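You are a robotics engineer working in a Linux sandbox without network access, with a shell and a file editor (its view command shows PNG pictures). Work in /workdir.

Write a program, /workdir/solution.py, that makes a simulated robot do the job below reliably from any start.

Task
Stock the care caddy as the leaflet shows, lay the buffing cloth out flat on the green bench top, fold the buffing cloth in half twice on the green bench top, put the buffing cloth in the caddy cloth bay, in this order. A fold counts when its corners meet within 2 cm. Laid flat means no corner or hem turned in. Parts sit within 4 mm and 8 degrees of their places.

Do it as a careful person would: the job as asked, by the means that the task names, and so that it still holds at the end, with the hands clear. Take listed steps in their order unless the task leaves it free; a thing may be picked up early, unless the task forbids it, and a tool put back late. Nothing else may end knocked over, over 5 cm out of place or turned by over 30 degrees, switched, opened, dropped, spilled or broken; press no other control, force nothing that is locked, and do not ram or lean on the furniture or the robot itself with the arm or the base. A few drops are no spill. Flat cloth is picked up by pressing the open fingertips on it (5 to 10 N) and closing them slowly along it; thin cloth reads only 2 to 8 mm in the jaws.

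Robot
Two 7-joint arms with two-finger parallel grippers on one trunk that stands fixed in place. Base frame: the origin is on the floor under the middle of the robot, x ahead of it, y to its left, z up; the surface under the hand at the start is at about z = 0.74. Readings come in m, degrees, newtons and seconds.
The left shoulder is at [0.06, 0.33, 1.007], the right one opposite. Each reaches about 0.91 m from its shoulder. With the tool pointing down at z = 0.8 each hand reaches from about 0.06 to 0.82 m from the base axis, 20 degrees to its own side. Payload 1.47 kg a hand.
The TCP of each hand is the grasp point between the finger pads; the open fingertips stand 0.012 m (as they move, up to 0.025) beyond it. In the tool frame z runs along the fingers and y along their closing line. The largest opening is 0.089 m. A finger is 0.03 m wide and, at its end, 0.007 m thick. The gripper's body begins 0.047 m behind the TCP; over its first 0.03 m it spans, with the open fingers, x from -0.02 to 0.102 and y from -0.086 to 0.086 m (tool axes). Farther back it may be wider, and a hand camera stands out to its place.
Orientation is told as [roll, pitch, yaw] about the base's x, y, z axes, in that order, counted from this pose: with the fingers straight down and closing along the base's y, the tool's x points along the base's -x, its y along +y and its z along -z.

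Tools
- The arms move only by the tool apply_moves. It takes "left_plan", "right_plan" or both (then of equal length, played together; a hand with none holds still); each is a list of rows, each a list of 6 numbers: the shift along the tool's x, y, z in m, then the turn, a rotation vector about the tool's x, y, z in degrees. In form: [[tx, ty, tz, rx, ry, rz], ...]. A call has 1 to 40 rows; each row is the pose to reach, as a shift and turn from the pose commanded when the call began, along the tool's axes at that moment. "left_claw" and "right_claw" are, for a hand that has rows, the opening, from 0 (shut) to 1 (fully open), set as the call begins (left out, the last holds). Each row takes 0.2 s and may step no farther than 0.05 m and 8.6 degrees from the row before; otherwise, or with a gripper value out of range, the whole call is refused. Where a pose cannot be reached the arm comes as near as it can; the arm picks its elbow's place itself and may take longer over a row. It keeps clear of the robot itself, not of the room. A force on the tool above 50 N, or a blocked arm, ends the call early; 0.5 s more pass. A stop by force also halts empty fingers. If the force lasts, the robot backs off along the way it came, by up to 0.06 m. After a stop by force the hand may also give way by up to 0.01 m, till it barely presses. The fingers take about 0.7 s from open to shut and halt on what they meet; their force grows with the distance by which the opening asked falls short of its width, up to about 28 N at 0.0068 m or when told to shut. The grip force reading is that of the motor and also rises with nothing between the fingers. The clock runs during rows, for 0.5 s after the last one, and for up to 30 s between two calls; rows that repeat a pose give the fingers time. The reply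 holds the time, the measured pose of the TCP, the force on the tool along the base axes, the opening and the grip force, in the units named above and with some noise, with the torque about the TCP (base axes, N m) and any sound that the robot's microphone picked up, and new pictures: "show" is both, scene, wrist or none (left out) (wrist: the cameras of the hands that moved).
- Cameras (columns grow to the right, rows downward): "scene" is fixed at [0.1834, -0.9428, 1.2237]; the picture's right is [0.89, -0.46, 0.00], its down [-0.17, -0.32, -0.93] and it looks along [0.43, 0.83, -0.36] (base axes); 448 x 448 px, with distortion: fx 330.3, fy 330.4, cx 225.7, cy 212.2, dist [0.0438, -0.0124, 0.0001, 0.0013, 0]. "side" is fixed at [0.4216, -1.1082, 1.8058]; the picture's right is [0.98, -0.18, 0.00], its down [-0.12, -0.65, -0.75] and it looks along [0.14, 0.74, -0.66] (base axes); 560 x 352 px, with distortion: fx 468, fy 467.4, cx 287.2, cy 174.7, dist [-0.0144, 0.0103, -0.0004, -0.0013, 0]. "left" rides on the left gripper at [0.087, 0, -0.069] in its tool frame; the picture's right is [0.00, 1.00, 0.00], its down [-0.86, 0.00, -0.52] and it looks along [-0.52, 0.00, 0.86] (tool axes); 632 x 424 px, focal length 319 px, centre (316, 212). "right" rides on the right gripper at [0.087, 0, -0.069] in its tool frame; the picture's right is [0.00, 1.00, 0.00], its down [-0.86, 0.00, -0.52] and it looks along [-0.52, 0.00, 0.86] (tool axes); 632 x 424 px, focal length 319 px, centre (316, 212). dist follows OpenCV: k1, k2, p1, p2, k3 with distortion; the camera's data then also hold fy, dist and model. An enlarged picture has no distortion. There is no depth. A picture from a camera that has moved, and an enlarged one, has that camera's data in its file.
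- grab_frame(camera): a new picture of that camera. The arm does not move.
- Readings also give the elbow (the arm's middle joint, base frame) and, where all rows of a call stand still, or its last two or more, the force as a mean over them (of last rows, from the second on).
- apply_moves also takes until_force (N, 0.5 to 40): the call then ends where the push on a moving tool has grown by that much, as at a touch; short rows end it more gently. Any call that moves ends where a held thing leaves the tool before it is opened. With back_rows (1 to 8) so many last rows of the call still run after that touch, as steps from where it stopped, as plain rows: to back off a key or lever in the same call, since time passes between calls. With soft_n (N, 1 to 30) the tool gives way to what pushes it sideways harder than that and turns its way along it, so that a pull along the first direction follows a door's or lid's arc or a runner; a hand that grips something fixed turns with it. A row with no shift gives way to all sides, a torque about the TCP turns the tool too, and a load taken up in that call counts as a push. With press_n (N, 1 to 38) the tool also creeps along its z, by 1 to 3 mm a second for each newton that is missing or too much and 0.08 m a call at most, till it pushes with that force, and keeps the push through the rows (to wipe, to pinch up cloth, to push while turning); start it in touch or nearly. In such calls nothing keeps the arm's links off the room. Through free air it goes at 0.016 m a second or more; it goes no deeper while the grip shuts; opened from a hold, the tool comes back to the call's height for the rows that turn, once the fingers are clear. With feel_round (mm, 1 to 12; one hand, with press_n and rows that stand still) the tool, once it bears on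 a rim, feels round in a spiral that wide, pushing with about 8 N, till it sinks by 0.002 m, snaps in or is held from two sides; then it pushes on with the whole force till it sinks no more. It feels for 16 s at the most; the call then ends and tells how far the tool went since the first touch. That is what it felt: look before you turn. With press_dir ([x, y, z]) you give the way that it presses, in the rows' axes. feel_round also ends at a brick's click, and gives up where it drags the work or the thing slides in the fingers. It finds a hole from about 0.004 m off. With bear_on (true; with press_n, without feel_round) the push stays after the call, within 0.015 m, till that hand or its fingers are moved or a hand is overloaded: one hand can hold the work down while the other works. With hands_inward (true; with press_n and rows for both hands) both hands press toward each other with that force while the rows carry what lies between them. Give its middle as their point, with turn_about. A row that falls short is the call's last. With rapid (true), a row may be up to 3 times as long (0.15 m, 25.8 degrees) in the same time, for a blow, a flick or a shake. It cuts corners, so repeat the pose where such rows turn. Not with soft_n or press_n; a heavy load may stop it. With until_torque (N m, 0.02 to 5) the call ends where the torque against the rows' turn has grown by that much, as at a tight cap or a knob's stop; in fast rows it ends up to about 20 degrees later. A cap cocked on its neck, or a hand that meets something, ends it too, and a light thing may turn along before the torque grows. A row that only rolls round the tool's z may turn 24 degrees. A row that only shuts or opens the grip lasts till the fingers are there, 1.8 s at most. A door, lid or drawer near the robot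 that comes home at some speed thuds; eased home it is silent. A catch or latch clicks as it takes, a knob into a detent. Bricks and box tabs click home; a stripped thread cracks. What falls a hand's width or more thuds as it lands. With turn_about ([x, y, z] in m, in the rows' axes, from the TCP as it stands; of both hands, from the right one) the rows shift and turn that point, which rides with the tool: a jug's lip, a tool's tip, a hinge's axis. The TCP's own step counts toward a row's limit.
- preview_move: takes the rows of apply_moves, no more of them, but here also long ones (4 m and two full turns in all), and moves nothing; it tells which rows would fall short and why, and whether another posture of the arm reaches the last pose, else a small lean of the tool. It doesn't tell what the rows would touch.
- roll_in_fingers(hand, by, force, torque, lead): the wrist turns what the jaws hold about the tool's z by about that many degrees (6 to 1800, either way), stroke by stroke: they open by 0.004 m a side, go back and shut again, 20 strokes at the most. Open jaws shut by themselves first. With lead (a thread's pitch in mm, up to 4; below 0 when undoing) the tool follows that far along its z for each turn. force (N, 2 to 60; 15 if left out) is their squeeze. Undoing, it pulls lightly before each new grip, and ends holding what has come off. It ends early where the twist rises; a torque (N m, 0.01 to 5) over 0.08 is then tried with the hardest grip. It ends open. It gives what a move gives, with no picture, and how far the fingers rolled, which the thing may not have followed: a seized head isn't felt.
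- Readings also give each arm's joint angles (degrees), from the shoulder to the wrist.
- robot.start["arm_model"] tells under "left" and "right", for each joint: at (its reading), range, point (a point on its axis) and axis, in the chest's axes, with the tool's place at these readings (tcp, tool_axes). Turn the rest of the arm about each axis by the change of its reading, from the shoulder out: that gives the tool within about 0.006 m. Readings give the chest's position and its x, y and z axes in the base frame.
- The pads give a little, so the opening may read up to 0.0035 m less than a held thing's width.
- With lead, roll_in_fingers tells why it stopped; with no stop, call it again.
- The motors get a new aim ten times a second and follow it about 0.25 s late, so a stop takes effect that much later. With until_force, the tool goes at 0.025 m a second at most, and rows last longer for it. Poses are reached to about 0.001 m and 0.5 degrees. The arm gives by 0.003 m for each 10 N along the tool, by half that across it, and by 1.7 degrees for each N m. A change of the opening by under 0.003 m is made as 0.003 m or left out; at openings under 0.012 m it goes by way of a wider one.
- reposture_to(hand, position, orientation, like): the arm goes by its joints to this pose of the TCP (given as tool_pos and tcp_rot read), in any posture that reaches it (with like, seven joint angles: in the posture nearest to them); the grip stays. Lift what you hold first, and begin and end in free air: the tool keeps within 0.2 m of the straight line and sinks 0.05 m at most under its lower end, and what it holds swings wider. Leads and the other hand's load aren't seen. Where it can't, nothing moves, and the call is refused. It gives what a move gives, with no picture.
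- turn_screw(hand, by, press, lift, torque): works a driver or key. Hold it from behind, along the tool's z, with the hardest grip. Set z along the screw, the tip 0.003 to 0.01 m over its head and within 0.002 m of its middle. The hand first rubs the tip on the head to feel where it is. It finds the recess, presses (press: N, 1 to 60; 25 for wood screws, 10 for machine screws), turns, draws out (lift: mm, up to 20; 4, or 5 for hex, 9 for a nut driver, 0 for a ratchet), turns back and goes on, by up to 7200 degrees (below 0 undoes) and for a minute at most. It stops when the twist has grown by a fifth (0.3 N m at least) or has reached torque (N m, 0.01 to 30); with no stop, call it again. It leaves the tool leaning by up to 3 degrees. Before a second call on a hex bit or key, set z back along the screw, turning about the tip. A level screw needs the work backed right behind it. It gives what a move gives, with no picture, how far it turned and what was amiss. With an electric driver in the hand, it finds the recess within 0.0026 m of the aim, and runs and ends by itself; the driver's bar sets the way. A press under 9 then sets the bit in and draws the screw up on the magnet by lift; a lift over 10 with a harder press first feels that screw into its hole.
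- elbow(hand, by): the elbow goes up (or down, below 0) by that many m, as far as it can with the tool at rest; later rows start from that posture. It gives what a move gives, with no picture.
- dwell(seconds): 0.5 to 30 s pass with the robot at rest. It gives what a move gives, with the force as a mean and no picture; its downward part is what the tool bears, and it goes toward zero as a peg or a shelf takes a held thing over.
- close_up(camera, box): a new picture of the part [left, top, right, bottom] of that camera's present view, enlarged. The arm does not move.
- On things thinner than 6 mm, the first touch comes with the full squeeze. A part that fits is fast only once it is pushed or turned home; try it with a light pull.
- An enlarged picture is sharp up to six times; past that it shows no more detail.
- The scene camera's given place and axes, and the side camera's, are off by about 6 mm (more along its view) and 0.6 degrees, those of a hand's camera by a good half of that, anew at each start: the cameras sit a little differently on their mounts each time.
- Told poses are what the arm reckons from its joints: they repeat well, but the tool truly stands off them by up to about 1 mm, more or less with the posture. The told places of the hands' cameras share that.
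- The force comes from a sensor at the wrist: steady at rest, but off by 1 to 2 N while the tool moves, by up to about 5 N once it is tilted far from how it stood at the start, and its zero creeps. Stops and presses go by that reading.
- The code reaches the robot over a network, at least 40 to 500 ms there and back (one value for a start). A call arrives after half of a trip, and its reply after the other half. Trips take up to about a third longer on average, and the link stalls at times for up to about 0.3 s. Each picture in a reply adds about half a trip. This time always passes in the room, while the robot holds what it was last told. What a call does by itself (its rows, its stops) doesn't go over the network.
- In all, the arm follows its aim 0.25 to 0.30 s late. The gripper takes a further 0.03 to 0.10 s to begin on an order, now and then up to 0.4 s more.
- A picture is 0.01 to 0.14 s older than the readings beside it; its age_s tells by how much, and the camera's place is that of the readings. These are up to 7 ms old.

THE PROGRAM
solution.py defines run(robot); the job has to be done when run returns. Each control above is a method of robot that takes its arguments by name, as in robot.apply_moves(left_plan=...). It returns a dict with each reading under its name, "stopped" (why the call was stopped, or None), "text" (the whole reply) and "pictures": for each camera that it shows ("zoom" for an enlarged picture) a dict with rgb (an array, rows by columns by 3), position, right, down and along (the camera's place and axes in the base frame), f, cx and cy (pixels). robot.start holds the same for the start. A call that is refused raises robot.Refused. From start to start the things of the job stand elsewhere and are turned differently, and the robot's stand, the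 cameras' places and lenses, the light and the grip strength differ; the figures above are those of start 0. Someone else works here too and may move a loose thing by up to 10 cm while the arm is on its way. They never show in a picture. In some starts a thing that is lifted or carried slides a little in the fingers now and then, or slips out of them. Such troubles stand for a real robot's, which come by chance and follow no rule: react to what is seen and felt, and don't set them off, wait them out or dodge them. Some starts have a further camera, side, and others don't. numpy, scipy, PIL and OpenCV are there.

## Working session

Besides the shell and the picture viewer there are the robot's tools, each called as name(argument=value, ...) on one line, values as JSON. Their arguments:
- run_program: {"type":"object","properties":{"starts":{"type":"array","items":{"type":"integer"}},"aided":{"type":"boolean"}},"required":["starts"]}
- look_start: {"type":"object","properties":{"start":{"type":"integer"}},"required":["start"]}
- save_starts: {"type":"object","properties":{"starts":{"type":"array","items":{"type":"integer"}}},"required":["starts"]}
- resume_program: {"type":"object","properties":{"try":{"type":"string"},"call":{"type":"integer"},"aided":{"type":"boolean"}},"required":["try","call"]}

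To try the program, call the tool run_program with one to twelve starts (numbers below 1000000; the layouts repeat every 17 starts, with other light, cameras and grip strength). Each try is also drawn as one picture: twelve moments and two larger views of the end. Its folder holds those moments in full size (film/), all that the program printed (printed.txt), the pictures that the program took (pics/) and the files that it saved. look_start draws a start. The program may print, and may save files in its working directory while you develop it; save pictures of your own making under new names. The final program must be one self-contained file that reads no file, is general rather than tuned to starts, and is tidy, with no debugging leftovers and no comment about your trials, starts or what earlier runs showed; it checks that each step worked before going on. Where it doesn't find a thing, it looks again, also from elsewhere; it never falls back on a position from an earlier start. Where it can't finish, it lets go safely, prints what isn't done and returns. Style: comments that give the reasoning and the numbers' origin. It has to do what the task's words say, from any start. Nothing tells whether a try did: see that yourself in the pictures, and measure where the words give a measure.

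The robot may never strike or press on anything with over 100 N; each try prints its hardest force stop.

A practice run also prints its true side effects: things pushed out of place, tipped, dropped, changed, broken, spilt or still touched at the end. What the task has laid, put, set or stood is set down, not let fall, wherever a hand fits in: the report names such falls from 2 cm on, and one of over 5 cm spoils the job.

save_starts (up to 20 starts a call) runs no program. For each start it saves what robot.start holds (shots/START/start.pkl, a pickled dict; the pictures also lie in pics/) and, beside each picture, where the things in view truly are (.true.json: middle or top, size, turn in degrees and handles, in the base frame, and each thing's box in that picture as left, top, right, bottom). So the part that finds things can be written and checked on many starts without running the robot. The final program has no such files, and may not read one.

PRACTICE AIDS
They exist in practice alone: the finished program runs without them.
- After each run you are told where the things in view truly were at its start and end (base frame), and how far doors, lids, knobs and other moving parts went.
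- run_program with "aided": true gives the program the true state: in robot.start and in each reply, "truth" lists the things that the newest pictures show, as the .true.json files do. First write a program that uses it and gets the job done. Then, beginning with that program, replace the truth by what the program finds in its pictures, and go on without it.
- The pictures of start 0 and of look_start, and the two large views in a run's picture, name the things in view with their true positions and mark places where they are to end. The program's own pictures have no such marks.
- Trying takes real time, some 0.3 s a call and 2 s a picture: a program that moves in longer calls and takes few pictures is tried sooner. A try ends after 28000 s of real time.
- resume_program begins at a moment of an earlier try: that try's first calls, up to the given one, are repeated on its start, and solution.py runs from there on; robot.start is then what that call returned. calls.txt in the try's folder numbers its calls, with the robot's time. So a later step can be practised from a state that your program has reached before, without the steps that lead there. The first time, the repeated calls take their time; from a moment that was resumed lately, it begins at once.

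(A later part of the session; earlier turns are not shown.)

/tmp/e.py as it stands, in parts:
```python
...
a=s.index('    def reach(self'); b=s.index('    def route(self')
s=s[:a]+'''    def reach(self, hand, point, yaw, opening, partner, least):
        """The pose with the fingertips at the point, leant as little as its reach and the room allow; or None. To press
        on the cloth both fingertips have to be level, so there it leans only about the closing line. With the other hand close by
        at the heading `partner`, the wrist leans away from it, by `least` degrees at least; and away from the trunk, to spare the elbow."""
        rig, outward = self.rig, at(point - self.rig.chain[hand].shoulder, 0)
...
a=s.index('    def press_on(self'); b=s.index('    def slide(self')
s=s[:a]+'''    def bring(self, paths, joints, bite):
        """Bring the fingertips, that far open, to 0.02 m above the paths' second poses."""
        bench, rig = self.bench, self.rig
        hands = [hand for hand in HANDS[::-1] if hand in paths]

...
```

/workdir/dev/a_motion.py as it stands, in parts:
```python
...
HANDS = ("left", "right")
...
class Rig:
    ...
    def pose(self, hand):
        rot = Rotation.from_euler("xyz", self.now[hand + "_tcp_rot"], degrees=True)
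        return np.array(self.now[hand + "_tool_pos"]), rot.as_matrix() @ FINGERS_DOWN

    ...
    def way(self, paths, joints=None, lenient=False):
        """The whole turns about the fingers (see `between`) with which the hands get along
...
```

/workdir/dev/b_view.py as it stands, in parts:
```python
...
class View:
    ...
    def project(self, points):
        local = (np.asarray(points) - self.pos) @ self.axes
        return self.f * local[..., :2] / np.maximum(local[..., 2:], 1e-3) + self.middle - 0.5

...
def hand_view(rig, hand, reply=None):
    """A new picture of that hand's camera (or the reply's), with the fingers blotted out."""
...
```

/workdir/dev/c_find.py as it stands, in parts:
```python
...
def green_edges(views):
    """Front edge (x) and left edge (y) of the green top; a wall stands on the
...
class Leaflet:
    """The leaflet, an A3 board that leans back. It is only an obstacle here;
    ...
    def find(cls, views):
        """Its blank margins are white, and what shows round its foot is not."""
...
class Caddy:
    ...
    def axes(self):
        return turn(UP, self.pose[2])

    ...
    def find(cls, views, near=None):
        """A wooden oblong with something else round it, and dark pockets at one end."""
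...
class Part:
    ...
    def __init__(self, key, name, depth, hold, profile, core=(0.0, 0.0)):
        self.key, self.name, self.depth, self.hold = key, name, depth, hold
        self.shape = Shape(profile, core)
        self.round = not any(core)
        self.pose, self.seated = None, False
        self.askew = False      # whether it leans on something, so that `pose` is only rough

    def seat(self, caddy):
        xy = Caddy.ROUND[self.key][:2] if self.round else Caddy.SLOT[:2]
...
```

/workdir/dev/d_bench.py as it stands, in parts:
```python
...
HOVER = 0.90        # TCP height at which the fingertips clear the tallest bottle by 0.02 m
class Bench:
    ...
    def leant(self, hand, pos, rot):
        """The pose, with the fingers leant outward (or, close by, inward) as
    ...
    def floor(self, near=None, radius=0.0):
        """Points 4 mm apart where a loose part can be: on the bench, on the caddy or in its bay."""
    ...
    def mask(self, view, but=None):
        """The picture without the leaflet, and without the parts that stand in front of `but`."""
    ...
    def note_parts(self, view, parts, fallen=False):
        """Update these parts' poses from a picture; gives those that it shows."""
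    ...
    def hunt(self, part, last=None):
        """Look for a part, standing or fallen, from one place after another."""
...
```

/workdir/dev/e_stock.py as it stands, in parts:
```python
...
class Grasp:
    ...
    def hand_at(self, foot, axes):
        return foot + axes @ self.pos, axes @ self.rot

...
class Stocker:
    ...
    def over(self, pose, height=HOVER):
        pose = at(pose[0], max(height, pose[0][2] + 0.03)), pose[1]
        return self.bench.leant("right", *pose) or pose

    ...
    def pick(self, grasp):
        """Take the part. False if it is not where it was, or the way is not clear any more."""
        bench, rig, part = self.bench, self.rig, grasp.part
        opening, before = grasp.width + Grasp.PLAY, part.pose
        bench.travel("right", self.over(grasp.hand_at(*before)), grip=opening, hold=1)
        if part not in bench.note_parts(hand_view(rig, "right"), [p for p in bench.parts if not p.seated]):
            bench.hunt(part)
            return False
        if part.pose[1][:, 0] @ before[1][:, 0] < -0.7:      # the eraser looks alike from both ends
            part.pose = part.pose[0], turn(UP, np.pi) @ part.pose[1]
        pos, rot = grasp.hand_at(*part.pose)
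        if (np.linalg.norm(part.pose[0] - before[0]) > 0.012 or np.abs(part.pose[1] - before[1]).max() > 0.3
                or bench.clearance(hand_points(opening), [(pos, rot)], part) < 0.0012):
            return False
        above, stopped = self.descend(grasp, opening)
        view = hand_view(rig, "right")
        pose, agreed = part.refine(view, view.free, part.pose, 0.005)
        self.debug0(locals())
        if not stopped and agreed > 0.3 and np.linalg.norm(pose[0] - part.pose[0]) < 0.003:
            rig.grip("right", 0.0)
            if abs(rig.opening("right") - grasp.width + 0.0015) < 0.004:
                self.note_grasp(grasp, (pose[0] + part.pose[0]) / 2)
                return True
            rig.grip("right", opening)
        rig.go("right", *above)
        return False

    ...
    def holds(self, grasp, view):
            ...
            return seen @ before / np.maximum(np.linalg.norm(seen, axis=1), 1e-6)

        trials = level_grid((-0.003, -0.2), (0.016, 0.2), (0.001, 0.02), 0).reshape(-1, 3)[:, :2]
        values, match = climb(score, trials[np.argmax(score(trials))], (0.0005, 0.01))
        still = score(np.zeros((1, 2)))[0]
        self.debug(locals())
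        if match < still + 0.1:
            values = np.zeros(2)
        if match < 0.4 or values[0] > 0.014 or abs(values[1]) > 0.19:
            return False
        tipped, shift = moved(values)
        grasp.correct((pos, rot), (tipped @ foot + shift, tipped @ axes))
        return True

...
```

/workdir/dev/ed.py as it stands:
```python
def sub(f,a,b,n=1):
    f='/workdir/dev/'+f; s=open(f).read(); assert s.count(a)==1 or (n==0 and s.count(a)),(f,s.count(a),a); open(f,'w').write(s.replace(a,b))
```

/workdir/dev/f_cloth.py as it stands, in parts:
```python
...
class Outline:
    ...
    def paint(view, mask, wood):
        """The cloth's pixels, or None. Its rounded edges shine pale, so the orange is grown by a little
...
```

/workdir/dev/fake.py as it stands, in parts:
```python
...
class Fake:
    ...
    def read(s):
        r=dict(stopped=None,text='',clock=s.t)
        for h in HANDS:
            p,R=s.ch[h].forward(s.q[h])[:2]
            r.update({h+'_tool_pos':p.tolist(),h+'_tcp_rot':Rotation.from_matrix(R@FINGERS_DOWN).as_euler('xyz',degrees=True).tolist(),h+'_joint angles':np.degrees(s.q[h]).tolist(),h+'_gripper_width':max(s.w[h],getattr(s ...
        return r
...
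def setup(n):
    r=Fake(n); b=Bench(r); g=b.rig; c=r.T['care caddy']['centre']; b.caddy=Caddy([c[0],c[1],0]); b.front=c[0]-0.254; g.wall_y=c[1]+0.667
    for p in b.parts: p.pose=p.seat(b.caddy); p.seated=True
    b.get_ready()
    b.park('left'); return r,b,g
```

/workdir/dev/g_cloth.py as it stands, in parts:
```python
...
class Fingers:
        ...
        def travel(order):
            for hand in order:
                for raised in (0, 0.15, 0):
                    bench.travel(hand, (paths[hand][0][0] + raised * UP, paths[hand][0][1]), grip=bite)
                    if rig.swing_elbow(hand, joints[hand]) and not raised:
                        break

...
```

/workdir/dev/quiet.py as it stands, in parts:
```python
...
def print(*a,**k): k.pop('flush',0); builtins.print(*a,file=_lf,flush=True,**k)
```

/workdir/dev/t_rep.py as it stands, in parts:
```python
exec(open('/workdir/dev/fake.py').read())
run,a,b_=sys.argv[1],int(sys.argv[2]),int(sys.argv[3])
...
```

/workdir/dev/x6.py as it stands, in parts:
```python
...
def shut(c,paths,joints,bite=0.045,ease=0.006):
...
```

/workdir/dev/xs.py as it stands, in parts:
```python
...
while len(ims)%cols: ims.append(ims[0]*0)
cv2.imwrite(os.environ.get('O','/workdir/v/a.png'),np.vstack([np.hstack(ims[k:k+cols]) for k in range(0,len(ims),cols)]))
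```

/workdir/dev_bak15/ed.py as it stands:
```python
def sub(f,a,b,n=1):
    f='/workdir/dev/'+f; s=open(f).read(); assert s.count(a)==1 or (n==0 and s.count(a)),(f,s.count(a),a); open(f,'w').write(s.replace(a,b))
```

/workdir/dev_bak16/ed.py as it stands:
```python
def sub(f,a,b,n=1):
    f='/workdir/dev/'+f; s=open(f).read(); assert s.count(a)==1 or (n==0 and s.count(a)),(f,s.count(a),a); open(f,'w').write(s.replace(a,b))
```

```bash
cd /workdir; grep -n "def hand_view" -A22 dev/b_view.py; grep -n "def without" -A22 dev/b_view.py; grep -n "free" dev/b_view.py; cat > dev/t_rep2.py <<'E'
exec(open('/workdir/dev/fake.py').read())
def load(run,n,h='r'):
    d=pickle.load(open(f'/workdir/runs/{run}/p{n:03d}{h}.pkl','rb')); return d
run=sys.argv[1]; st=int(run.split('start')[1])%17
r,b,g=setup(st)
key=sys.argv[2]; part=[p for p in b.parts if p.key==key][0]; i=b.parts.index(part)
ims=[]
for n in map(int,sys.argv[3:]):
    d=load(run,n); g.mount['right']=d['mount']; g.light['right']=d['light']; g.now=d['read']
    for p in b.parts[i:]:
        t=d['truth'][p.name]; p.seated=False; p.pose=None
    v=hand_view(g,'right',dict(d['read'],pictures={'right':d['pic']}))
    t=d['truth'][part.name]; c=np.array(t['centre'])
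    for f in (False,True):
        m=b.mask(v,part); pose,val=part.find(v,m,b.floor(c,0.012),f,0.0); print(n,d['who'],f,None if pose is None else pose[0],round(val,2),c)
    ims.append(np.hstack([v.rgb,(v.rgb*m[...,None]).astype('uint8')]))
from PIL import Image
Image.fromarray(np.vstack(ims)).save('/workdir/v/a.png')
E
python3 dev/t_rep2.py 114_start99 eraser 91 111 143
```

```text
109:def hand_view(rig, hand, reply=None):
110-    """A new picture of that hand's camera (or the reply's), with the fingers blotted out."""
111-    reply = reply or rig.call("grab_frame", camera=hand)
112-    if "zoom" in reply["pictures"]:         # an enlarged picture is exposed on its own
113-        view = View(reply["pictures"]["zoom"], rig.mount[hand], spare_light=rig.light.get(hand))
114-    else:
115-        view = View(reply["pictures"][hand], rig.mount[hand], rig.light.get(hand))
116-        rig.light[hand] = view.light
117-    pos, rot = rig.pose(hand)
118-    fingers = [pos + box_points(box, 0.02) @ rot.T for box in hand_boxes(rig.opening(hand))[:10]]
119-    # Until the camera's mount is measured, the fingers may stand 12 px off.
120-    view.free = view.without(fingers, margin=4 if rig.mount[hand].any() else 14)
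121-    return view
122-
123-
124-def climb(score, start, steps, rounds=3):
125-    """Local search for the best score; `score` takes many rows of parameters at once."""
126-    offsets = np.indices([3] * len(start)).reshape(len(start), -1).T - 1
127-    offsets = offsets[np.argsort(np.abs(offsets).sum(1))]      # staying put wins a tie
128-    best, steps = np.array(start, float), np.array(steps, float)
129-    while rounds:
130-        values = score(best + offsets * steps)
131-        best = best + offsets[np.argmax(values)] * steps
67:    def without(self, bodies, margin=3, base=None):
68-        """A copy of `free` (or base) with these convex point sets blotted out."""
69-        mask = (self.free if base is None else base).copy()
70-        for points in bodies:
71-            points = points[(points - self.pos) @ self.axes[:, 2] > 0.005]
72-            if len(points) > 2:
73-                hull = cv2.convexHull(np.clip(self.project(points), -5000, 5000).round().astype(np.int32))
74-                cv2.fillConvexPoly(mask, hull, 0)
75-                if margin:
76-                    cv2.polylines(mask, [hull], True, 0, 2 * margin)
77-        return mask
78-
79-    def seat(self, mount):
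80-        pos, axes = self.told
81-        self.pos = pos + axes @ mount[:3]
82-        self.axes = axes @ Rotation.from_rotvec(mount[3:]).as_matrix()
83-
84-    def project(self, points):
85-        local = (np.asarray(points) - self.pos) @ self.axes
86-        return self.f * local[..., :2] / np.maximum(local[..., 2:], 1e-3) + self.middle - 0.5
87-
88-    def onto(self, pixels, z):
89-        """Where the rays through these pixels meet the level z."""
46:        self.free = np.ones(self.hue.shape, np.float32)    # 0 where the hand hides the room
52:            mask = self.free > 0
68:        """A copy of `free` (or base) with these convex point sets blotted out."""
69:        mask = (self.free if base is None else base).copy()
120:    view.free = view.without(fingers, margin=4 if rig.mount[hand].any() else 14)
151:    seen = view.sample(view.free, pixels)
91 pick False [ 0.539 -0.242  0.74 ] 0.85 [ 0.54  -0.241  0.754]
91 pick True [ 0.535 -0.255  0.75 ] 0.42 [ 0.54  -0.241  0.754]
111 pick False None 0.0 [ 0.54  -0.243  0.754]
111 pick True None 0.0 [ 0.54  -0.243  0.754]
143 pick False None 0.0 [ 0.51  -0.243  0.754]
143 pick True None 0.0 [ 0.51  -0.243  0.754]
```

View /workdir/v/a.png

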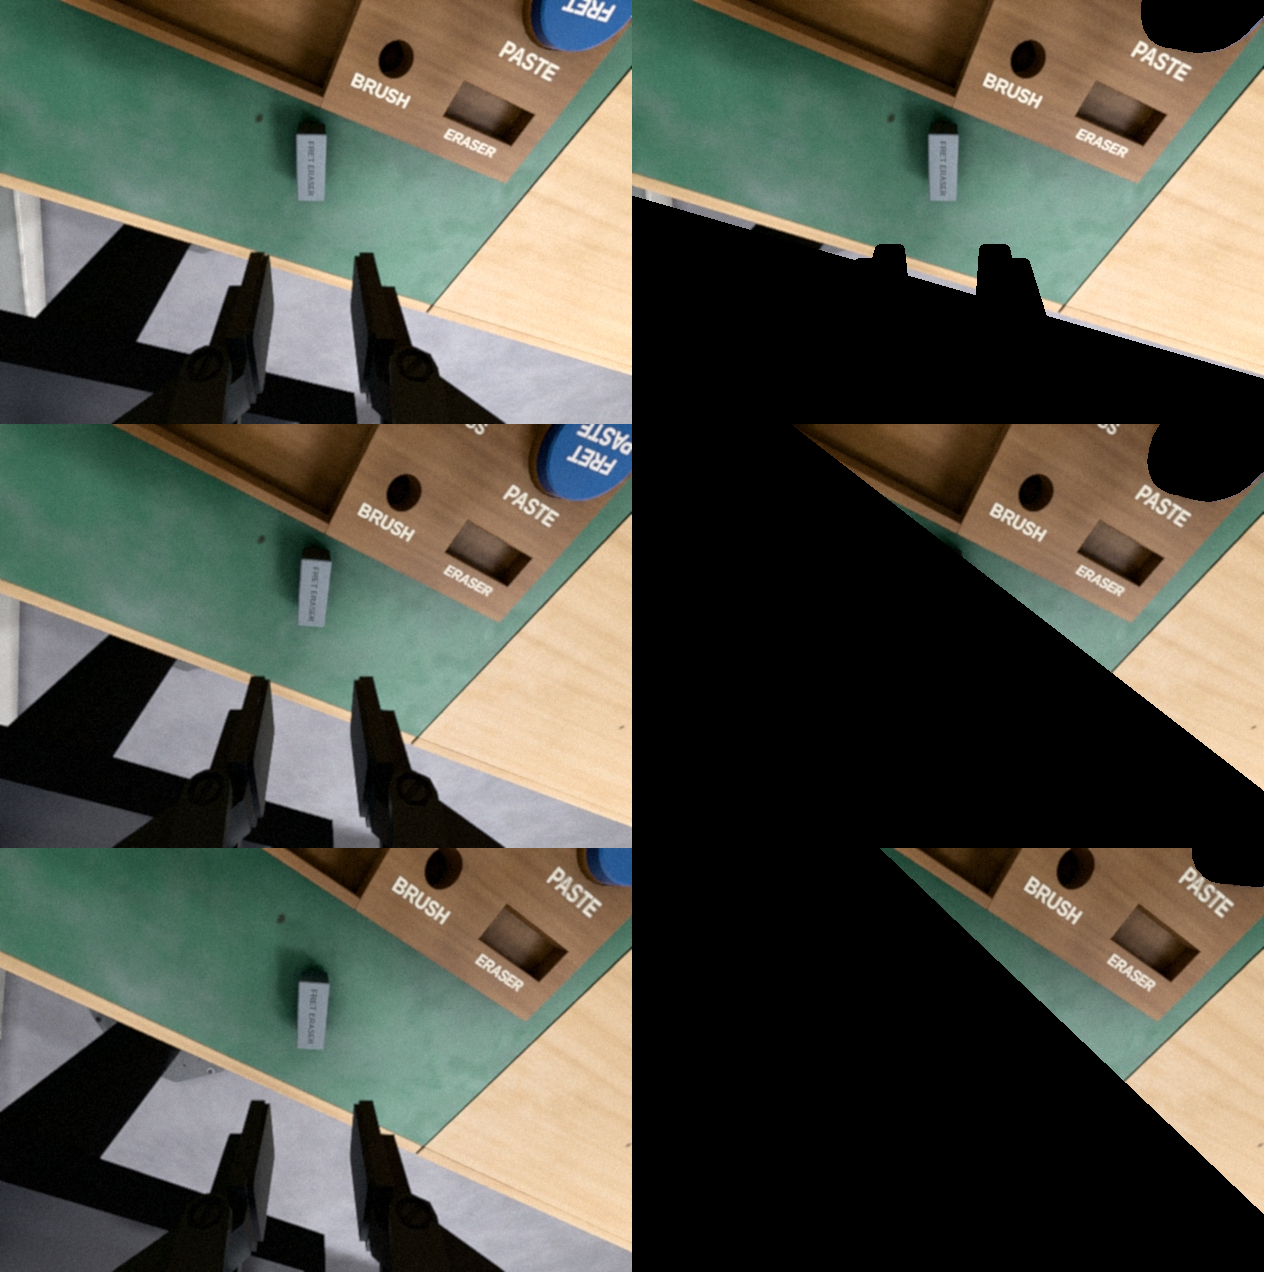

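```bash
cd /workdir; sed -n 1,66p dev/b_view.py
```

```text
# ---------------------------------------------------------------------------
# Pictures
# ---------------------------------------------------------------------------
# Each camera has its own cast and brightness, so pictures are scaled till the
# green top has this colour. The paints are ranges of hue (degrees), saturation
# and brightness after that, measured on the things and widened for shadows.
GREEN_TOP = np.array([0.6, 1.0, 0.8], np.float32)
PAINTS = {
    "green": ((128, 172), (0.16, 0.72), (0.20, 1.9)),
    "wood": ((18, 42), (0.38, 0.70), (0.45, 2.3)),
    "orange": ((16, 39), (0.60, 1.00), (0.55, 9.0)),
    "yellow": ((38, 62), (0.55, 1.00), (0.45, 9.0)),
    "red": ((-15, 19), (0.62, 1.00), (0.30, 9.0)),
    "blue": ((198, 230), (0.40, 1.00), (0.35, 9.0)),
    "emerald": ((66, 156), (0.63, 1.00), (0.30, 2.2)),     # glossy: over wood it turns olive
    "grey": ((172, 260), (0.04, 0.40), (0.25, 2.1)),
    "paper": ((-30, 330), (0.00, 0.20), (1.05, 9.0)),
    "white": ((-30, 330), (0.00, 0.26), (0.60, 9.0)),
    "black": ((-30, 330), (0.00, 1.00), (0.00, 1.25)),
}


class View:
    """A picture with its camera. `mount` is how the hand camera truly sits
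    against its told place: a shift (m) and a turn (radians) in its own axes.
    `light` is the green top's colour in this camera, if already known."""

    def __init__(self, picture, mount=np.zeros(6), light=None, spare_light=None):
        self.rgb = np.ascontiguousarray(picture["rgb"])
        self.f, self.middle = picture["f"], np.array([picture["cx"], picture["cy"]])
        axes = np.column_stack([picture["right"], picture["down"], picture["along"]])
        self.told = np.array(picture["position"]), Rotation.from_matrix(axes).as_matrix()
        self.seat(mount)
        smooth = cv2.GaussianBlur(self.rgb.astype(np.float32), (0, 0), 0.8)    # against the grain
        if light is None:
            hue, saturation, value = cv2.split(cv2.cvtColor(smooth, cv2.COLOR_RGB2HSV))
            green = (hue > 115) & (hue < 180) & (saturation > 0.25) & (value > 40)
            light = np.median(smooth[green], 0) if green.mean() > 0.05 else spare_light
        self.light = light
        self.smooth = smooth / 115 if light is None else smooth / light * GREEN_TOP
        self.hue, self.saturation, self.value = cv2.split(cv2.cvtColor(self.smooth, cv2.COLOR_RGB2HSV))
        self.hue[self.hue > 330] -= 360
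        self.log = np.log(self.smooth + 0.2)               # in this, edges in shadow count as much
        self.free = np.ones(self.hue.shape, np.float32)    # 0 where the hand hides the room
        self.painted = {}

    def paint(self, name):
        """1 where the picture has that colour, else 0."""
        if name not in self.painted:
            mask = self.free > 0
            for channel, (low, high) in zip((self.hue, self.saturation, self.value), PAINTS[name]):
                mask &= (channel >= low) & (channel <= high)
            if name == "black":                # a glossy cap's top mirrors the lamp as grey
                mask &= (self.value < 0.75) | (self.saturation < 0.25)
            if name in ("black", "white"):     # as against the green top in shadow, or worn pale
                mask &= (self.hue < 128) | (self.hue > 172) | (self.saturation < 0.2) | (self.value < 0.2)
            self.painted[name] = mask.astype(np.float32)
        return self.painted[name]

    def edges(self):
        """How sharply the colour changes at each pixel; all strong edges count alike."""
        slopes = np.dstack([cv2.Sobel(self.log, cv2.CV_32F, dx, 1 - dx, scale=0.125) for dx in (0, 1)])
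        return np.minimum(np.linalg.norm(slopes, axis=2), 0.08)
```

```bash
cd /workdir/dev; python3 - <<'E'
exec(open('/workdir/dev/ed.py').read())
sub('b_view.py','''            points = points[(points - self.pos) @ self.axes[:, 2] > 0.005]
''','''            rays = points - self.pos        # those that are nearly square to the camera's axis would project too far out
            points = points[rays @ self.axes[:, 2] > 0.1 * np.linalg.norm(rays, axis=1)]
''')
sub('b_view.py','np.clip(self.project(points), -5000, 5000).round()','self.project(points).round()')
E
cd ..; python3 dev/t_rep2.py 114_start99 eraser 111 143;  python3 dev/t_rep2.py 114_start97 eraser 111 117; python3 dev/t_rep2.py 114_start96 oil 62 64 70
```

```text
111 pick False [ 0.54  -0.244  0.74 ] 0.7 [ 0.54  -0.243  0.754]
111 pick True [ 0.541 -0.255  0.75 ] 0.55 [ 0.54  -0.243  0.754]
143 pick False [ 0.51  -0.244  0.74 ] 0.66 [ 0.51  -0.243  0.754]
143 pick True [ 0.511 -0.255  0.75 ] 0.51 [ 0.51  -0.243  0.754]
111 pick False [0.372 0.098 0.74 ] 0.32 [0.368 0.098 0.75 ]
111 pick True [0.351 0.096 0.75 ] 0.37 [0.368 0.098 0.75 ]
117 pick False [0.372 0.098 0.74 ] 0.28 [0.368 0.098 0.75 ]
117 pick True [0.379 0.1   0.75 ] 0.36 [0.368 0.098 0.75 ]
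62 look_from False None 0.0 [ 0.439 -0.242  0.755]
62 look_from True [ 0.44  -0.29   0.755] 0.48 [ 0.439 -0.242  0.755]
64 pick False None 0.0 [ 0.439 -0.242  0.755]
64 pick True [ 0.44  -0.29   0.755] 0.23 [ 0.439 -0.242  0.755]
70 pick False None 0.0 [ 0.439 -0.242  0.755]
70 pick True None 0.0 [ 0.439 -0.242  0.755]
```

View /workdir/v/a.png

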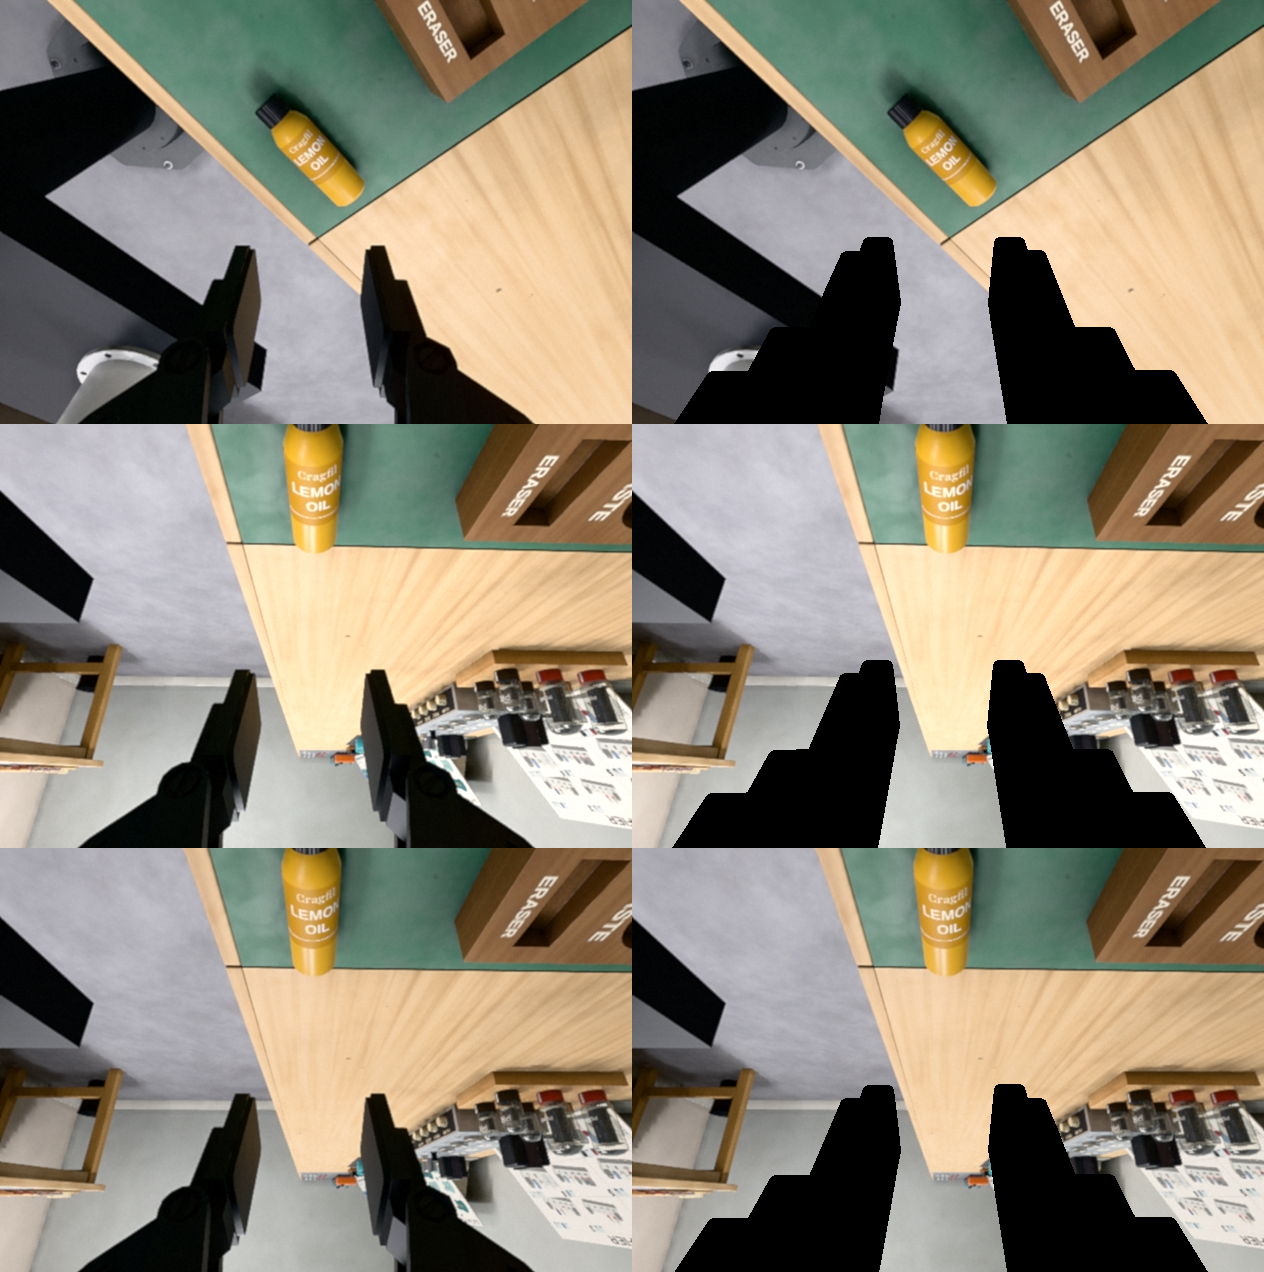

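```bash
cd /workdir/dev; python3 - <<'E'
exec(open('/workdir/dev/ed.py').read())
sub('e_stock.py','''        bench.travel("right", self.over(grasp.hand_at(*before)), grip=opening, hold=1)
        if part not in bench.note_parts(hand_view(rig, "right"), [p for p in bench.parts if not p.seated]):
            bench.hunt(part)
''','''        pos, rot = grasp.hand_at(*before)
        back = pos + (HOVER - pos[2]) / rot[2, 2] * rot[:, 2]       # from there a tipped hand has the part in sight too
        bench.travel("right", bench.leant("right", back, rot) or self.over((pos, rot)), grip=opening, hold=1)
        # After a balk it has only just been seen from elsewhere, and it is checked once more before the jaws shut.
        if part not in bench.note_parts(hand_view(rig, "right"), [p for p in bench.parts if not p.seated]) and not self.balks:
            bench.hunt(part)
''')
sub('e_stock.py','''        if match < 0.4 or values[0] > 0.014''','''        # A plain part has few edges of its own, so a poor match counts against it only the first time.
        if match < (0.2 if grasp.part.doubted else 0.4) or values[0] > 0.014''')
sub('e_stock.py','''abs(values[1]) > 0.19:
            return False''','''abs(values[1]) > 0.19:
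            grasp.part.doubted = True
            return False''')
sub('c_find.py','''so that `pose` is only rough
''','''so that `pose` is only rough
        self.doubted = False    # whether it has been put back because it seemed to have slid in the jaws
''')
E
cd ..; grep -n "def green_edges" -A45 dev/c_find.py; ls runs/114_start100 | head; cat > dev/t_rep3.py <<'E'
exec(open('/workdir/dev/fake.py').read())
run=sys.argv[1]; st=int(run.split('start')[1])%17
r,b,g=setup(st); g.light={}; vs=[]
for h in HANDS:
    d=pickle.load(open(f'/workdir/runs/{run}/p000{h[0]}.pkl','rb')); g.now=d['read']
    vs.append(hand_view(g,h,dict(d['read'],pictures={h:d['pic']})))
print(green_edges(vs),Leaflet.find(vs))
from PIL import Image
Image.fromarray(np.vstack([np.hstack([v.rgb,(v.rgb*v.paint('green')[...,None]).astype('uint8')]) for v in vs])).save('/workdir/v/a.png')
E
python3 dev/t_rep3.py 114_start100
```

```text
9:def green_edges(views):
10-    """Front edge (x) and left edge (y) of the green top; a wall stands on the
11-    left one. None for an edge that no picture shows."""
12-    cell = 0.005
13-    grid = level_grid(*REACHED, cell, BENCH)
14-    green, seen = np.zeros(grid.shape[:2], bool), np.zeros(grid.shape[:2], bool)
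15-    for view in views:
16-        pixels = view.project(grid)
17-        green |= view.sample(view.paint("green"), pixels) > 0.5
18-        seen |= view.sample(view.free, pixels) > 0.5
19-    green = ndimage.binary_opening(green, iterations=3)
20-
21-    def last_green(green, seen):
22-        # Only lines count that are still in sight 0.03 m past their last green.
23-        ends = [np.flatnonzero(row)[-1] for row in green if row.sum() > 20]
24-        rows = [row for row, g in zip(seen, green) if g.sum() > 20]
25-        ends = [end for end, row in zip(ends, rows) if end + 6 < len(row) and row[end:end + 7].all()]
26-        return np.median(ends) if len(ends) > 10 else None
27-
28-    left, front = last_green(green, seen), last_green(green[::-1].T, seen[::-1].T)
29-    return (None if front is None else grid[-1, 0, 0] - front * cell,
30-            None if left is None else grid[0, 0, 1] + left * cell)
31-
32-
33-def level_poses(points, yaws):
34-    return np.array([(x, y, np.radians(yaw)) for x, y in points[:, :2] for yaw in yaws]).reshape(-1, 3)
35-
36-
37-def best_pose(score, poses, steps, tries=4):
38-    """Score all poses, and climb on from the best few."""
39-    if not len(poses):
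40-        return None, 0.0
41-    values = np.concatenate([score(poses[i:i + 4000]) for i in range(0, len(poses), 4000)])
42-    return max((climb(score, poses[i], steps) for i in np.argsort(-values)[:tries]), key=lambda r: r[1])
43-
44-
45-class Leaflet:
46-    """The leaflet, an A3 board that leans back. It is only an obstacle here;
47-    its pose is that of the middle of its foot, x pointing behind it."""
48-
49-    WIDTH, LENGTH, LEAN = 0.42, 0.297, np.radians(27.0)
50-    SLOPE = np.array([np.sin(LEAN), 0.0, np.cos(LEAN)])
51-
52-    @classmethod
53-    def spots(cls, across, up):
54-        return np.array([at((0, a), BENCH) + u * cls.SLOPE for a in across for u in up])
calls.txt
film
film.png
log.txt
p000l.pkl
p000r.pkl
pics
printed.txt
solution.py
(np.float64(0.35500000000000076), np.float64(0.365)) [0.658 0.028 0.105]
```

View /workdir/v/a.png

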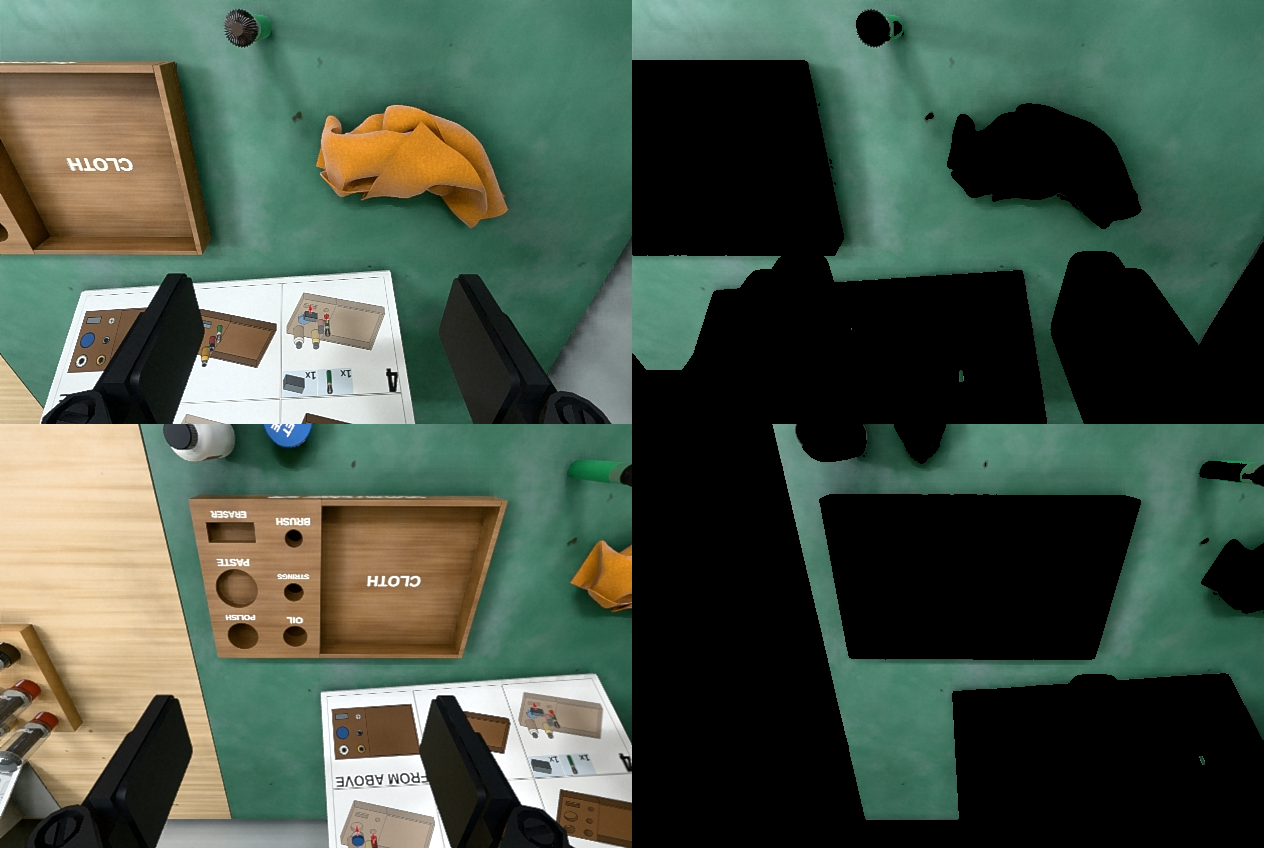

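```bash
cd /workdir/dev; python3 - <<'E'
exec(open('/workdir/dev/ed.py').read())
sub('c_find.py','''        # Only lines count that are still in sight 0.03 m past their last green.
        ends = [np.flatnonzero(row)[-1] for row in green if row.sum() > 20]
        rows = [row for row, g in zip(seen, green) if g.sum() > 20]
        ends = [end for end, row in zip(ends, rows) if end + 6 < len(row) and row[end:end + 7].all()]
        return np.median(ends) if len(ends) > 10 else None
''','''        # Only lines count that are still in sight 0.03 m past their last green. Where ten others go farther, a thing is in the way.
        lines = [(np.flatnonzero(row)[-1], sight) for row, sight in zip(green, seen) if row.sum() > 20]
        far = sorted([0] * 10 + [end for end, _ in lines])[-10]
        ends = [end for end, sight in lines if far - 4 <= end < len(sight) - 6 and sight[end:end + 7].all()]
        return np.median(ends) if len(ends) > 10 else None
''')
E
cd ..; cat > dev/t_rep4.py <<'E'
exec(open('/workdir/dev/fake.py').read())
r,b,g=setup(0)
CAD={0:(.532,-.202),1:(.632,-.202),2:(.582,-.202),5:(.532,-.152),7:(.532,-.102),8:(.582,-.152),10:(.682,-.202),11:(.632,-.102),12:(.532,-.002),15:(.482,-.152)}
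for a,c in ((3,0),(4,0),(9,0),(6,1),(14,10),(16,10),(13,11)): CAD[a]=CAD[c]
for run in sorted(glob.glob('/workdir/runs/1[01][014]_*')):
    fs=sorted(glob.glob(run+'/p0[01]*.pkl'))
    if len(fs)<2: continue
    g.light={}; vs=[]; out=[]; c=CAD[int(run.split('start')[1])%17]
    for f in fs:
        d=pickle.load(open(f,'rb')); h=d['hand']; g.now=d['read']; g.mount[h]=d['mount']
        if d['who'] not in ('__init__','look_from','<listcomp>'): break
        vs.append(hand_view(g,h,dict(d['read'],pictures={h:d['pic']})))
        if len(vs) in (2,3): out.append(green_edges(vs))
    out.append(green_edges(vs))
    print(run[-11:],len(vs),[[None if v is None else round((v-t)*1e3) for v,t in zip(o,(c[0]-.254,c[1]+.679))] for o in out])
E
python3 dev/t_rep4.py
```

```text
100_start51 6 [[None, 8], [None, 8], [12, 8]]
100_start52 6 [[12, 8], [12, 8], [7, 8]]
100_start53 6 [[12, 13], [12, 13], [12, 13]]
100_start54 8 [[12, 8], [12, 8], [7, 8]]
100_start55 6 [[None, 3], [None, 3], [7, 3]]
100_start56 9 [[None, 8], [None, 8], [7, 8]]
100_start58 6 [[None, 13], [None, 13], [12, 13]]
100_start59 6 [[12, 3], [12, 3], [12, 3]]
100_start61 6 [[7, 8], [7, 8], [7, 8]]
100_start62 6 [[7, 8], [7, 8], [7, 8]]
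100_start63 8 [[None, 13], [None, 13], [7, 13]]
100_start66 8 [[None, 8], [None, 8], [12, 8]]
101_start68 6 [[None, 8], [None, 8], [7, 8]]
101_start69 6 [[7, 13], [7, 13], [7, 13]]
101_start70 6 [[17, 3], [17, 3], [7, 3]]
101_start71 6 [[None, 3], [None, 3], [12, 3]]
101_start73 6 [[None, 13], [None, 13], [12, 13]]
101_start75 6 [[None, 13], [None, 13], [12, 13]]
101_start76 6 [[None, 13], [None, 13], [7, 13]]
101_start78 6 [[12, 8], [12, 8], [12, 8]]
101_start79 6 [[7, 13], [7, 13], [2, 13]]
101_start80 8 [[None, 18], [None, 18], [7, 18]]
101_start82 6 [[12, 13], [12, 13], [12, 13]]
101_start83 6 [[None, 3], [None, 3], [7, 3]]
104_start75 0 [[None, None]]
110_start75 0 [[None, None]]
111_start75 0 [[None, None]]
14_start100 2 [[None, 13], [None, 13]]
114_start85 6 [[None, 3], [None, 3], [2, 3]]
114_start86 6 [[7, 8], [7, 8], [7, 8]]
114_start87 6 [[None, 8], [None, 8], [7, 8]]
114_start89 6 [[None, -2], [None, -2], [7, -2]]
114_start90 6 [[None, -2], [None, -2], [12, -2]]
114_start92 6 [[None, 8], [None, 8], [7, 8]]
114_start93 6 [[12, 13], [12, 13], [12, 13]]
114_start95 6 [[12, 13], [12, 13], [12, 13]]
114_start96 6 [[12, 3], [12, 3], [12, 3]]
114_start97 8 [[None, 3], [None, 3], [12, 3]]
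114_start99 6 [[12, 13], [12, 13], [12, 13]]
```

```bash
cd /workdir; for s in 85 86 87 92 95 90 93; do echo == $s; grep -n -A100 " again " runs/114_start$s/log.txt | grep -E "again|shut|ridge|LOOK|felt|stacked|scoop" | sed -e 's/truth.*apart/apart/' -e 's/^[0-9]*[-:]//' -e 's/yaw.*F\[/F[/' | awk '/LOOK folds=None/{exit} {print}' | cut -c1-170; done
```

```text
== 85
#314 t=674 again [1, 16]
#324 t=694 ridge l[470, 218, 745] F[1.1, 0.2, 12.4] w36.0
#327 t=700 shut l[469, 220, 746] F[0.7, 0.3, 7.8] w9.6
#337 t=716 LOOK folds=1 open=0.50 whole=True bay=0 neat=1 sides [147, 300, 147, 293] stray 7 mid [469, 166] apart 9
#337 t=716 again [0, 16]
#345 t=734 ridge l[470, 222, 745] F[1.1, 0.3, 14.4] w36.3
#348 t=740 shut l[468, 222, 746] F[1.2, 0.3, 5.8] w7.9
#358 t=756 LOOK folds=1 open=0.50 whole=True bay=0 neat=1 sides [293, 148, 299, 146] stray 7 mid [467, 167] apart 9
#358 t=756 again [-2, 16]
#367 t=775 ridge l[466, 222, 745] F[1.5, 0.4, 13.8] w36.3
#370 t=780 shut l[463, 223, 746] F[1.9, 0.1, 4.9] w3.3
#376 t=790 ridge r[468, 121, 746] F[-1.6, 0.0, 15.2] w35.3
#379 t=800 shut r[467, 117, 747] F[-0.1, 1.4, 6.5] w5.0
#391 t=825 LOOK folds=2 open=0.26 whole=True bay=0 neat=0 sides [152, 161, 145, 149] stray 7 mid [414, 88] apart 24
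#400 t=843 felt [18, 39]
   stacked False
#415 t=869 scoop r[439, 86, 744] F[0.9, 0.1, 6.2] w8.9
#425 t=890 LOOK folds=2 open=0.24 whole=True bay=1 neat=1 sides [137, 147, 145, 148] stray 7 mid [517, -134] apart 20
   stacked True
== 86
#362 t=648 again [2, 16]
#370 t=664 ridge l[566, 219, 745] F[0.6, -0.2, 14.1] w35.6
#373 t=669 shut l[563, 219, 746] F[1.0, -1.0, 5.6] w10.8
#384 t=684 LOOK folds=1 open=0.49 whole=True bay=0 neat=1 sides [147, 301, 145, 288] stray 7 mid [565, 168] apart 13
#384 t=684 again [0, 16]
#392 t=700 ridge l[564, 223, 745] F[0.0, -0.8, 14.7] w36.4
#395 t=704 shut l[563, 224, 746] F[-1.0, -0.1, 7.8] w10.4
#405 t=719 LOOK folds=1 open=0.49 whole=True bay=0 neat=1 sides [288, 146, 301, 145] stray 6 mid [564, 169] apart 13
#405 t=719 again [-1, 16]
#413 t=734 ridge l[564, 223, 745] F[0.8, -0.3, 13.7] w36.8
#416 t=739 shut l[561, 224, 746] F[-1.1, -0.2, 7.9] w10.8
#426 t=753 LOOK folds=1 open=0.49 whole=True bay=0 neat=1 sides [289, 146, 299, 145] stray 6 mid [565, 173] apart 13
#426 t=753 again [-3, 16]
#434 t=769 ridge l[562, 227, 745] F[0.5, 0.0, 13.7] w35.2
#437 t=774 shut l[560, 228, 746] F[0.5, -0.3, 6.9] w10.8
#449 t=790 LOOK folds=1 open=0.49 whole=True bay=0 neat=1 sides [290, 144, 298, 145] stray 6 mid [566, 174] apart 14
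#457 t=836 shut l[450, 123, 743] F[-0.1, -0.3, 2.6] w2.4
== 87
#411 t=725 again [-4, 16]
#420 t=742 ridge r[520, 114, 745] F[-0.8, 0.3, 14.0] w35.3
#423 t=747 shut r[520, 111, 746] F[0.2, 0.2, 6.6] w12.0
#433 t=761 LOOK folds=1 open=0.51 whole=True bay=0 neat=0 sides [308, 145, 279, 157] stray 12 mid [519, 160] apart 29
#454 t=793 LOOK folds=1 open=0.52 whole=True bay=0 neat=0 sides [310, 146, 290, 155] stray 12 mid [523, 163] apart 30
#468 t=812 LOOK folds=1 open=0.52 whole=True bay=0 neat=1 sides [306, 145, 292, 158] stray 12 mid [522, 152] apart 31
#476 t=858 shut l[394, 180, 743] F[0.1, 0.8, 2.5] w2.7
== 92
#247 t=504 again [-3, 16]
#257 t=525 ridge r[466, 209, 745] F[0.8, -0.6, 12.8] w36.0
#260 t=530 shut r[465, 206, 746] F[1.4, -0.3, 5.7] w9.2
#270 t=546 LOOK folds=1 open=0.50 whole=True bay=0 neat=1 sides [147, 286, 148, 300] stray 7 mid [465, 255] apart 9
#270 t=546 again [1, 16]
#279 t=565 ridge r[464, 206, 745] F[-0.7, -1.0, 13.4] w36.4
#282 t=575 shut r[462, 202, 745] F[0.3, 0.2, 5.5] w4.9
#288 t=584 ridge l[465, 307, 746] F[-0.9, 0.3, 14.8] w37.6
#291 t=589 shut l[464, 307, 747] F[-0.2, -0.5, 5.8] w10.8
#301 t=605 LOOK folds=1 open=0.48 whole=True bay=0 neat=0 sides [146, 276, 148, 298] stray 9 mid [469, 254] apart 11
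#301 t=605 again [1, 16]
#309 t=623 ridge r[467, 205, 745] F[-0.2, -0.8, 13.5] w37.3
#312 t=629 shut r[466, 201, 746] F[1.1, -0.2, 6.0] w7.6
#322 t=645 LOOK folds=1 open=0.48 whole=True bay=0 neat=0 sides [148, 268, 147, 299] stray 12 mid [470, 253] apart 12
#322 t=645 again [3, 16]
#331 t=664 ridge r[466, 204, 745] F[0.2, -1.2, 13.9] w36.4
#334 t=670 shut r[466, 200, 746] F[1.4, 0.3, 5.6] w4.9
#340 t=679 ridge l[470, 303, 746] F[-3.3, -0.1, 15.4] w36.7
#343 t=685 shut l[470, 304, 747] F[-0.7, -0.2, 6.2] w4.0
#355 t=710 LOOK folds=2 open=0.27 whole=True bay=0 neat=0 sides [164, 155, 151, 147] stray 12 mid [407, 204] apart 33
#364 t=734 shut l[357, 243, 744] F[-0.5, -0.7, 2.3] w3.2
== 95
#392 t=719 again [2, 16]
#402 t=739 ridge l[624, 215, 743] F[-0.2, 1.4, 14.4] w34.4
#405 t=748 shut l[623, 217, 746] F[-0.6, 0.4, 7.3] w10.8
#415 t=763 LOOK folds=1 open=0.50 whole=True bay=0 neat=1 sides [150, 300, 144, 293] stray 7 mid [623, 164] apart 10
#415 t=763 again [1, 16]
#423 t=779 ridge l[624, 219, 745] F[1.0, 0.5, 13.2] w35.6
#426 t=785 shut l[621, 220, 746] F[-0.2, 1.0, 6.1] w4.0
#432 t=792 ridge r[623, 118, 746] F[1.6, -0.6, 12.4] w34.4
#435 t=797 shut r[620, 115, 747] F[1.9, 0.4, 5.4] w10.4
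#445 t=812 LOOK folds=1 open=0.47 whole=True bay=0 neat=0 sides [261, 152, 299, 145] stray 16 mid [622, 171] apart 9
#445 t=812 again [-2, 16]
#453 t=828 ridge l[618, 227, 744] F[-1.2, 1.5, 13.3] w35.3
#456 t=834 shut l[617, 228, 745] F[0.3, 0.8, 5.7] w3.2
#462 t=841 ridge r[623, 125, 746] F[0.6, -1.1, 13.3] w35.3
#465 t=847 shut r[620, 121, 747] F[0.3, -1.1, 6.8] w4.0
#477 t=870 LOOK folds=2 open=0.27 whole=True bay=0 neat=0 sides [163, 165, 145, 142] stray 22 mid [576, 95] apart 32
#484 t=891 shut l[522, 66, 745] F[1.2, -0.5, 2.5] w4.0
== 90
#352 t=664 again [3, 16]
#361 t=681 ridge l[474, 265, 744] F[1.7, -0.8, 13.9] w37.6
#364 t=692 shut l[472, 267, 746] F[1.8, -0.5, 6.6] w4.0
#370 t=700 ridge r[468, 165, 746] F[0.4, -0.6, 14.1] w36.0
#373 t=706 shut r[466, 162, 746] F[0.2, 0.8, 6.8] w4.4
#385 t=729 LOOK folds=2 open=0.26 whole=True bay=0 neat=1 sides [151, 151, 154, 146] stray 8 mid [422, 144] apart 19
#394 t=745 felt [29, 38]
   stacked True
#409 t=768 scoop r[445, 146, 744] F[1.3, -0.2, 5.5] w11.6
#419 t=786 LOOK folds=2 open=0.23 whole=True bay=1 neat=0 sides [147, 149, 121, 146] stray 10 mid [514, -85] apart 58
#428 t=808 shut l[479, -131, 753] F[0.7, 1.6, 2.5] w3.6
== 93
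#243 t=490 again [1, 16]
#251 t=508 ridge l[519, 269, 745] F[-1.4, 0.1, 15.1] w37.2
#254 t=518 shut l[517, 269, 746] F[-0.3, 0.1, 6.1] w6.0
#260 t=528 ridge r[518, 167, 746] F[-0.4, 0.6, 14.4] w36.4
#263 t=534 shut r[516, 163, 746] F[-0.1, 0.3, 6.5] w4.0
#275 t=560 LOOK folds=2 open=0.27 whole=True bay=0 neat=1 sides [148, 154, 161, 147] stray 8 mid [462, 146] apart 26
#284 t=579 felt [11, 39]
   stacked False
#300 t=608 scoop r[485, 145, 743] F[-1.0, -0.7, 5.9] w5.3
#310 t=628 LOOK folds=2 open=0.24 whole=True bay=1 neat=1 sides [138, 152, 142, 143] stray 12 mid [572, -87] apart 22
   stacked True
```

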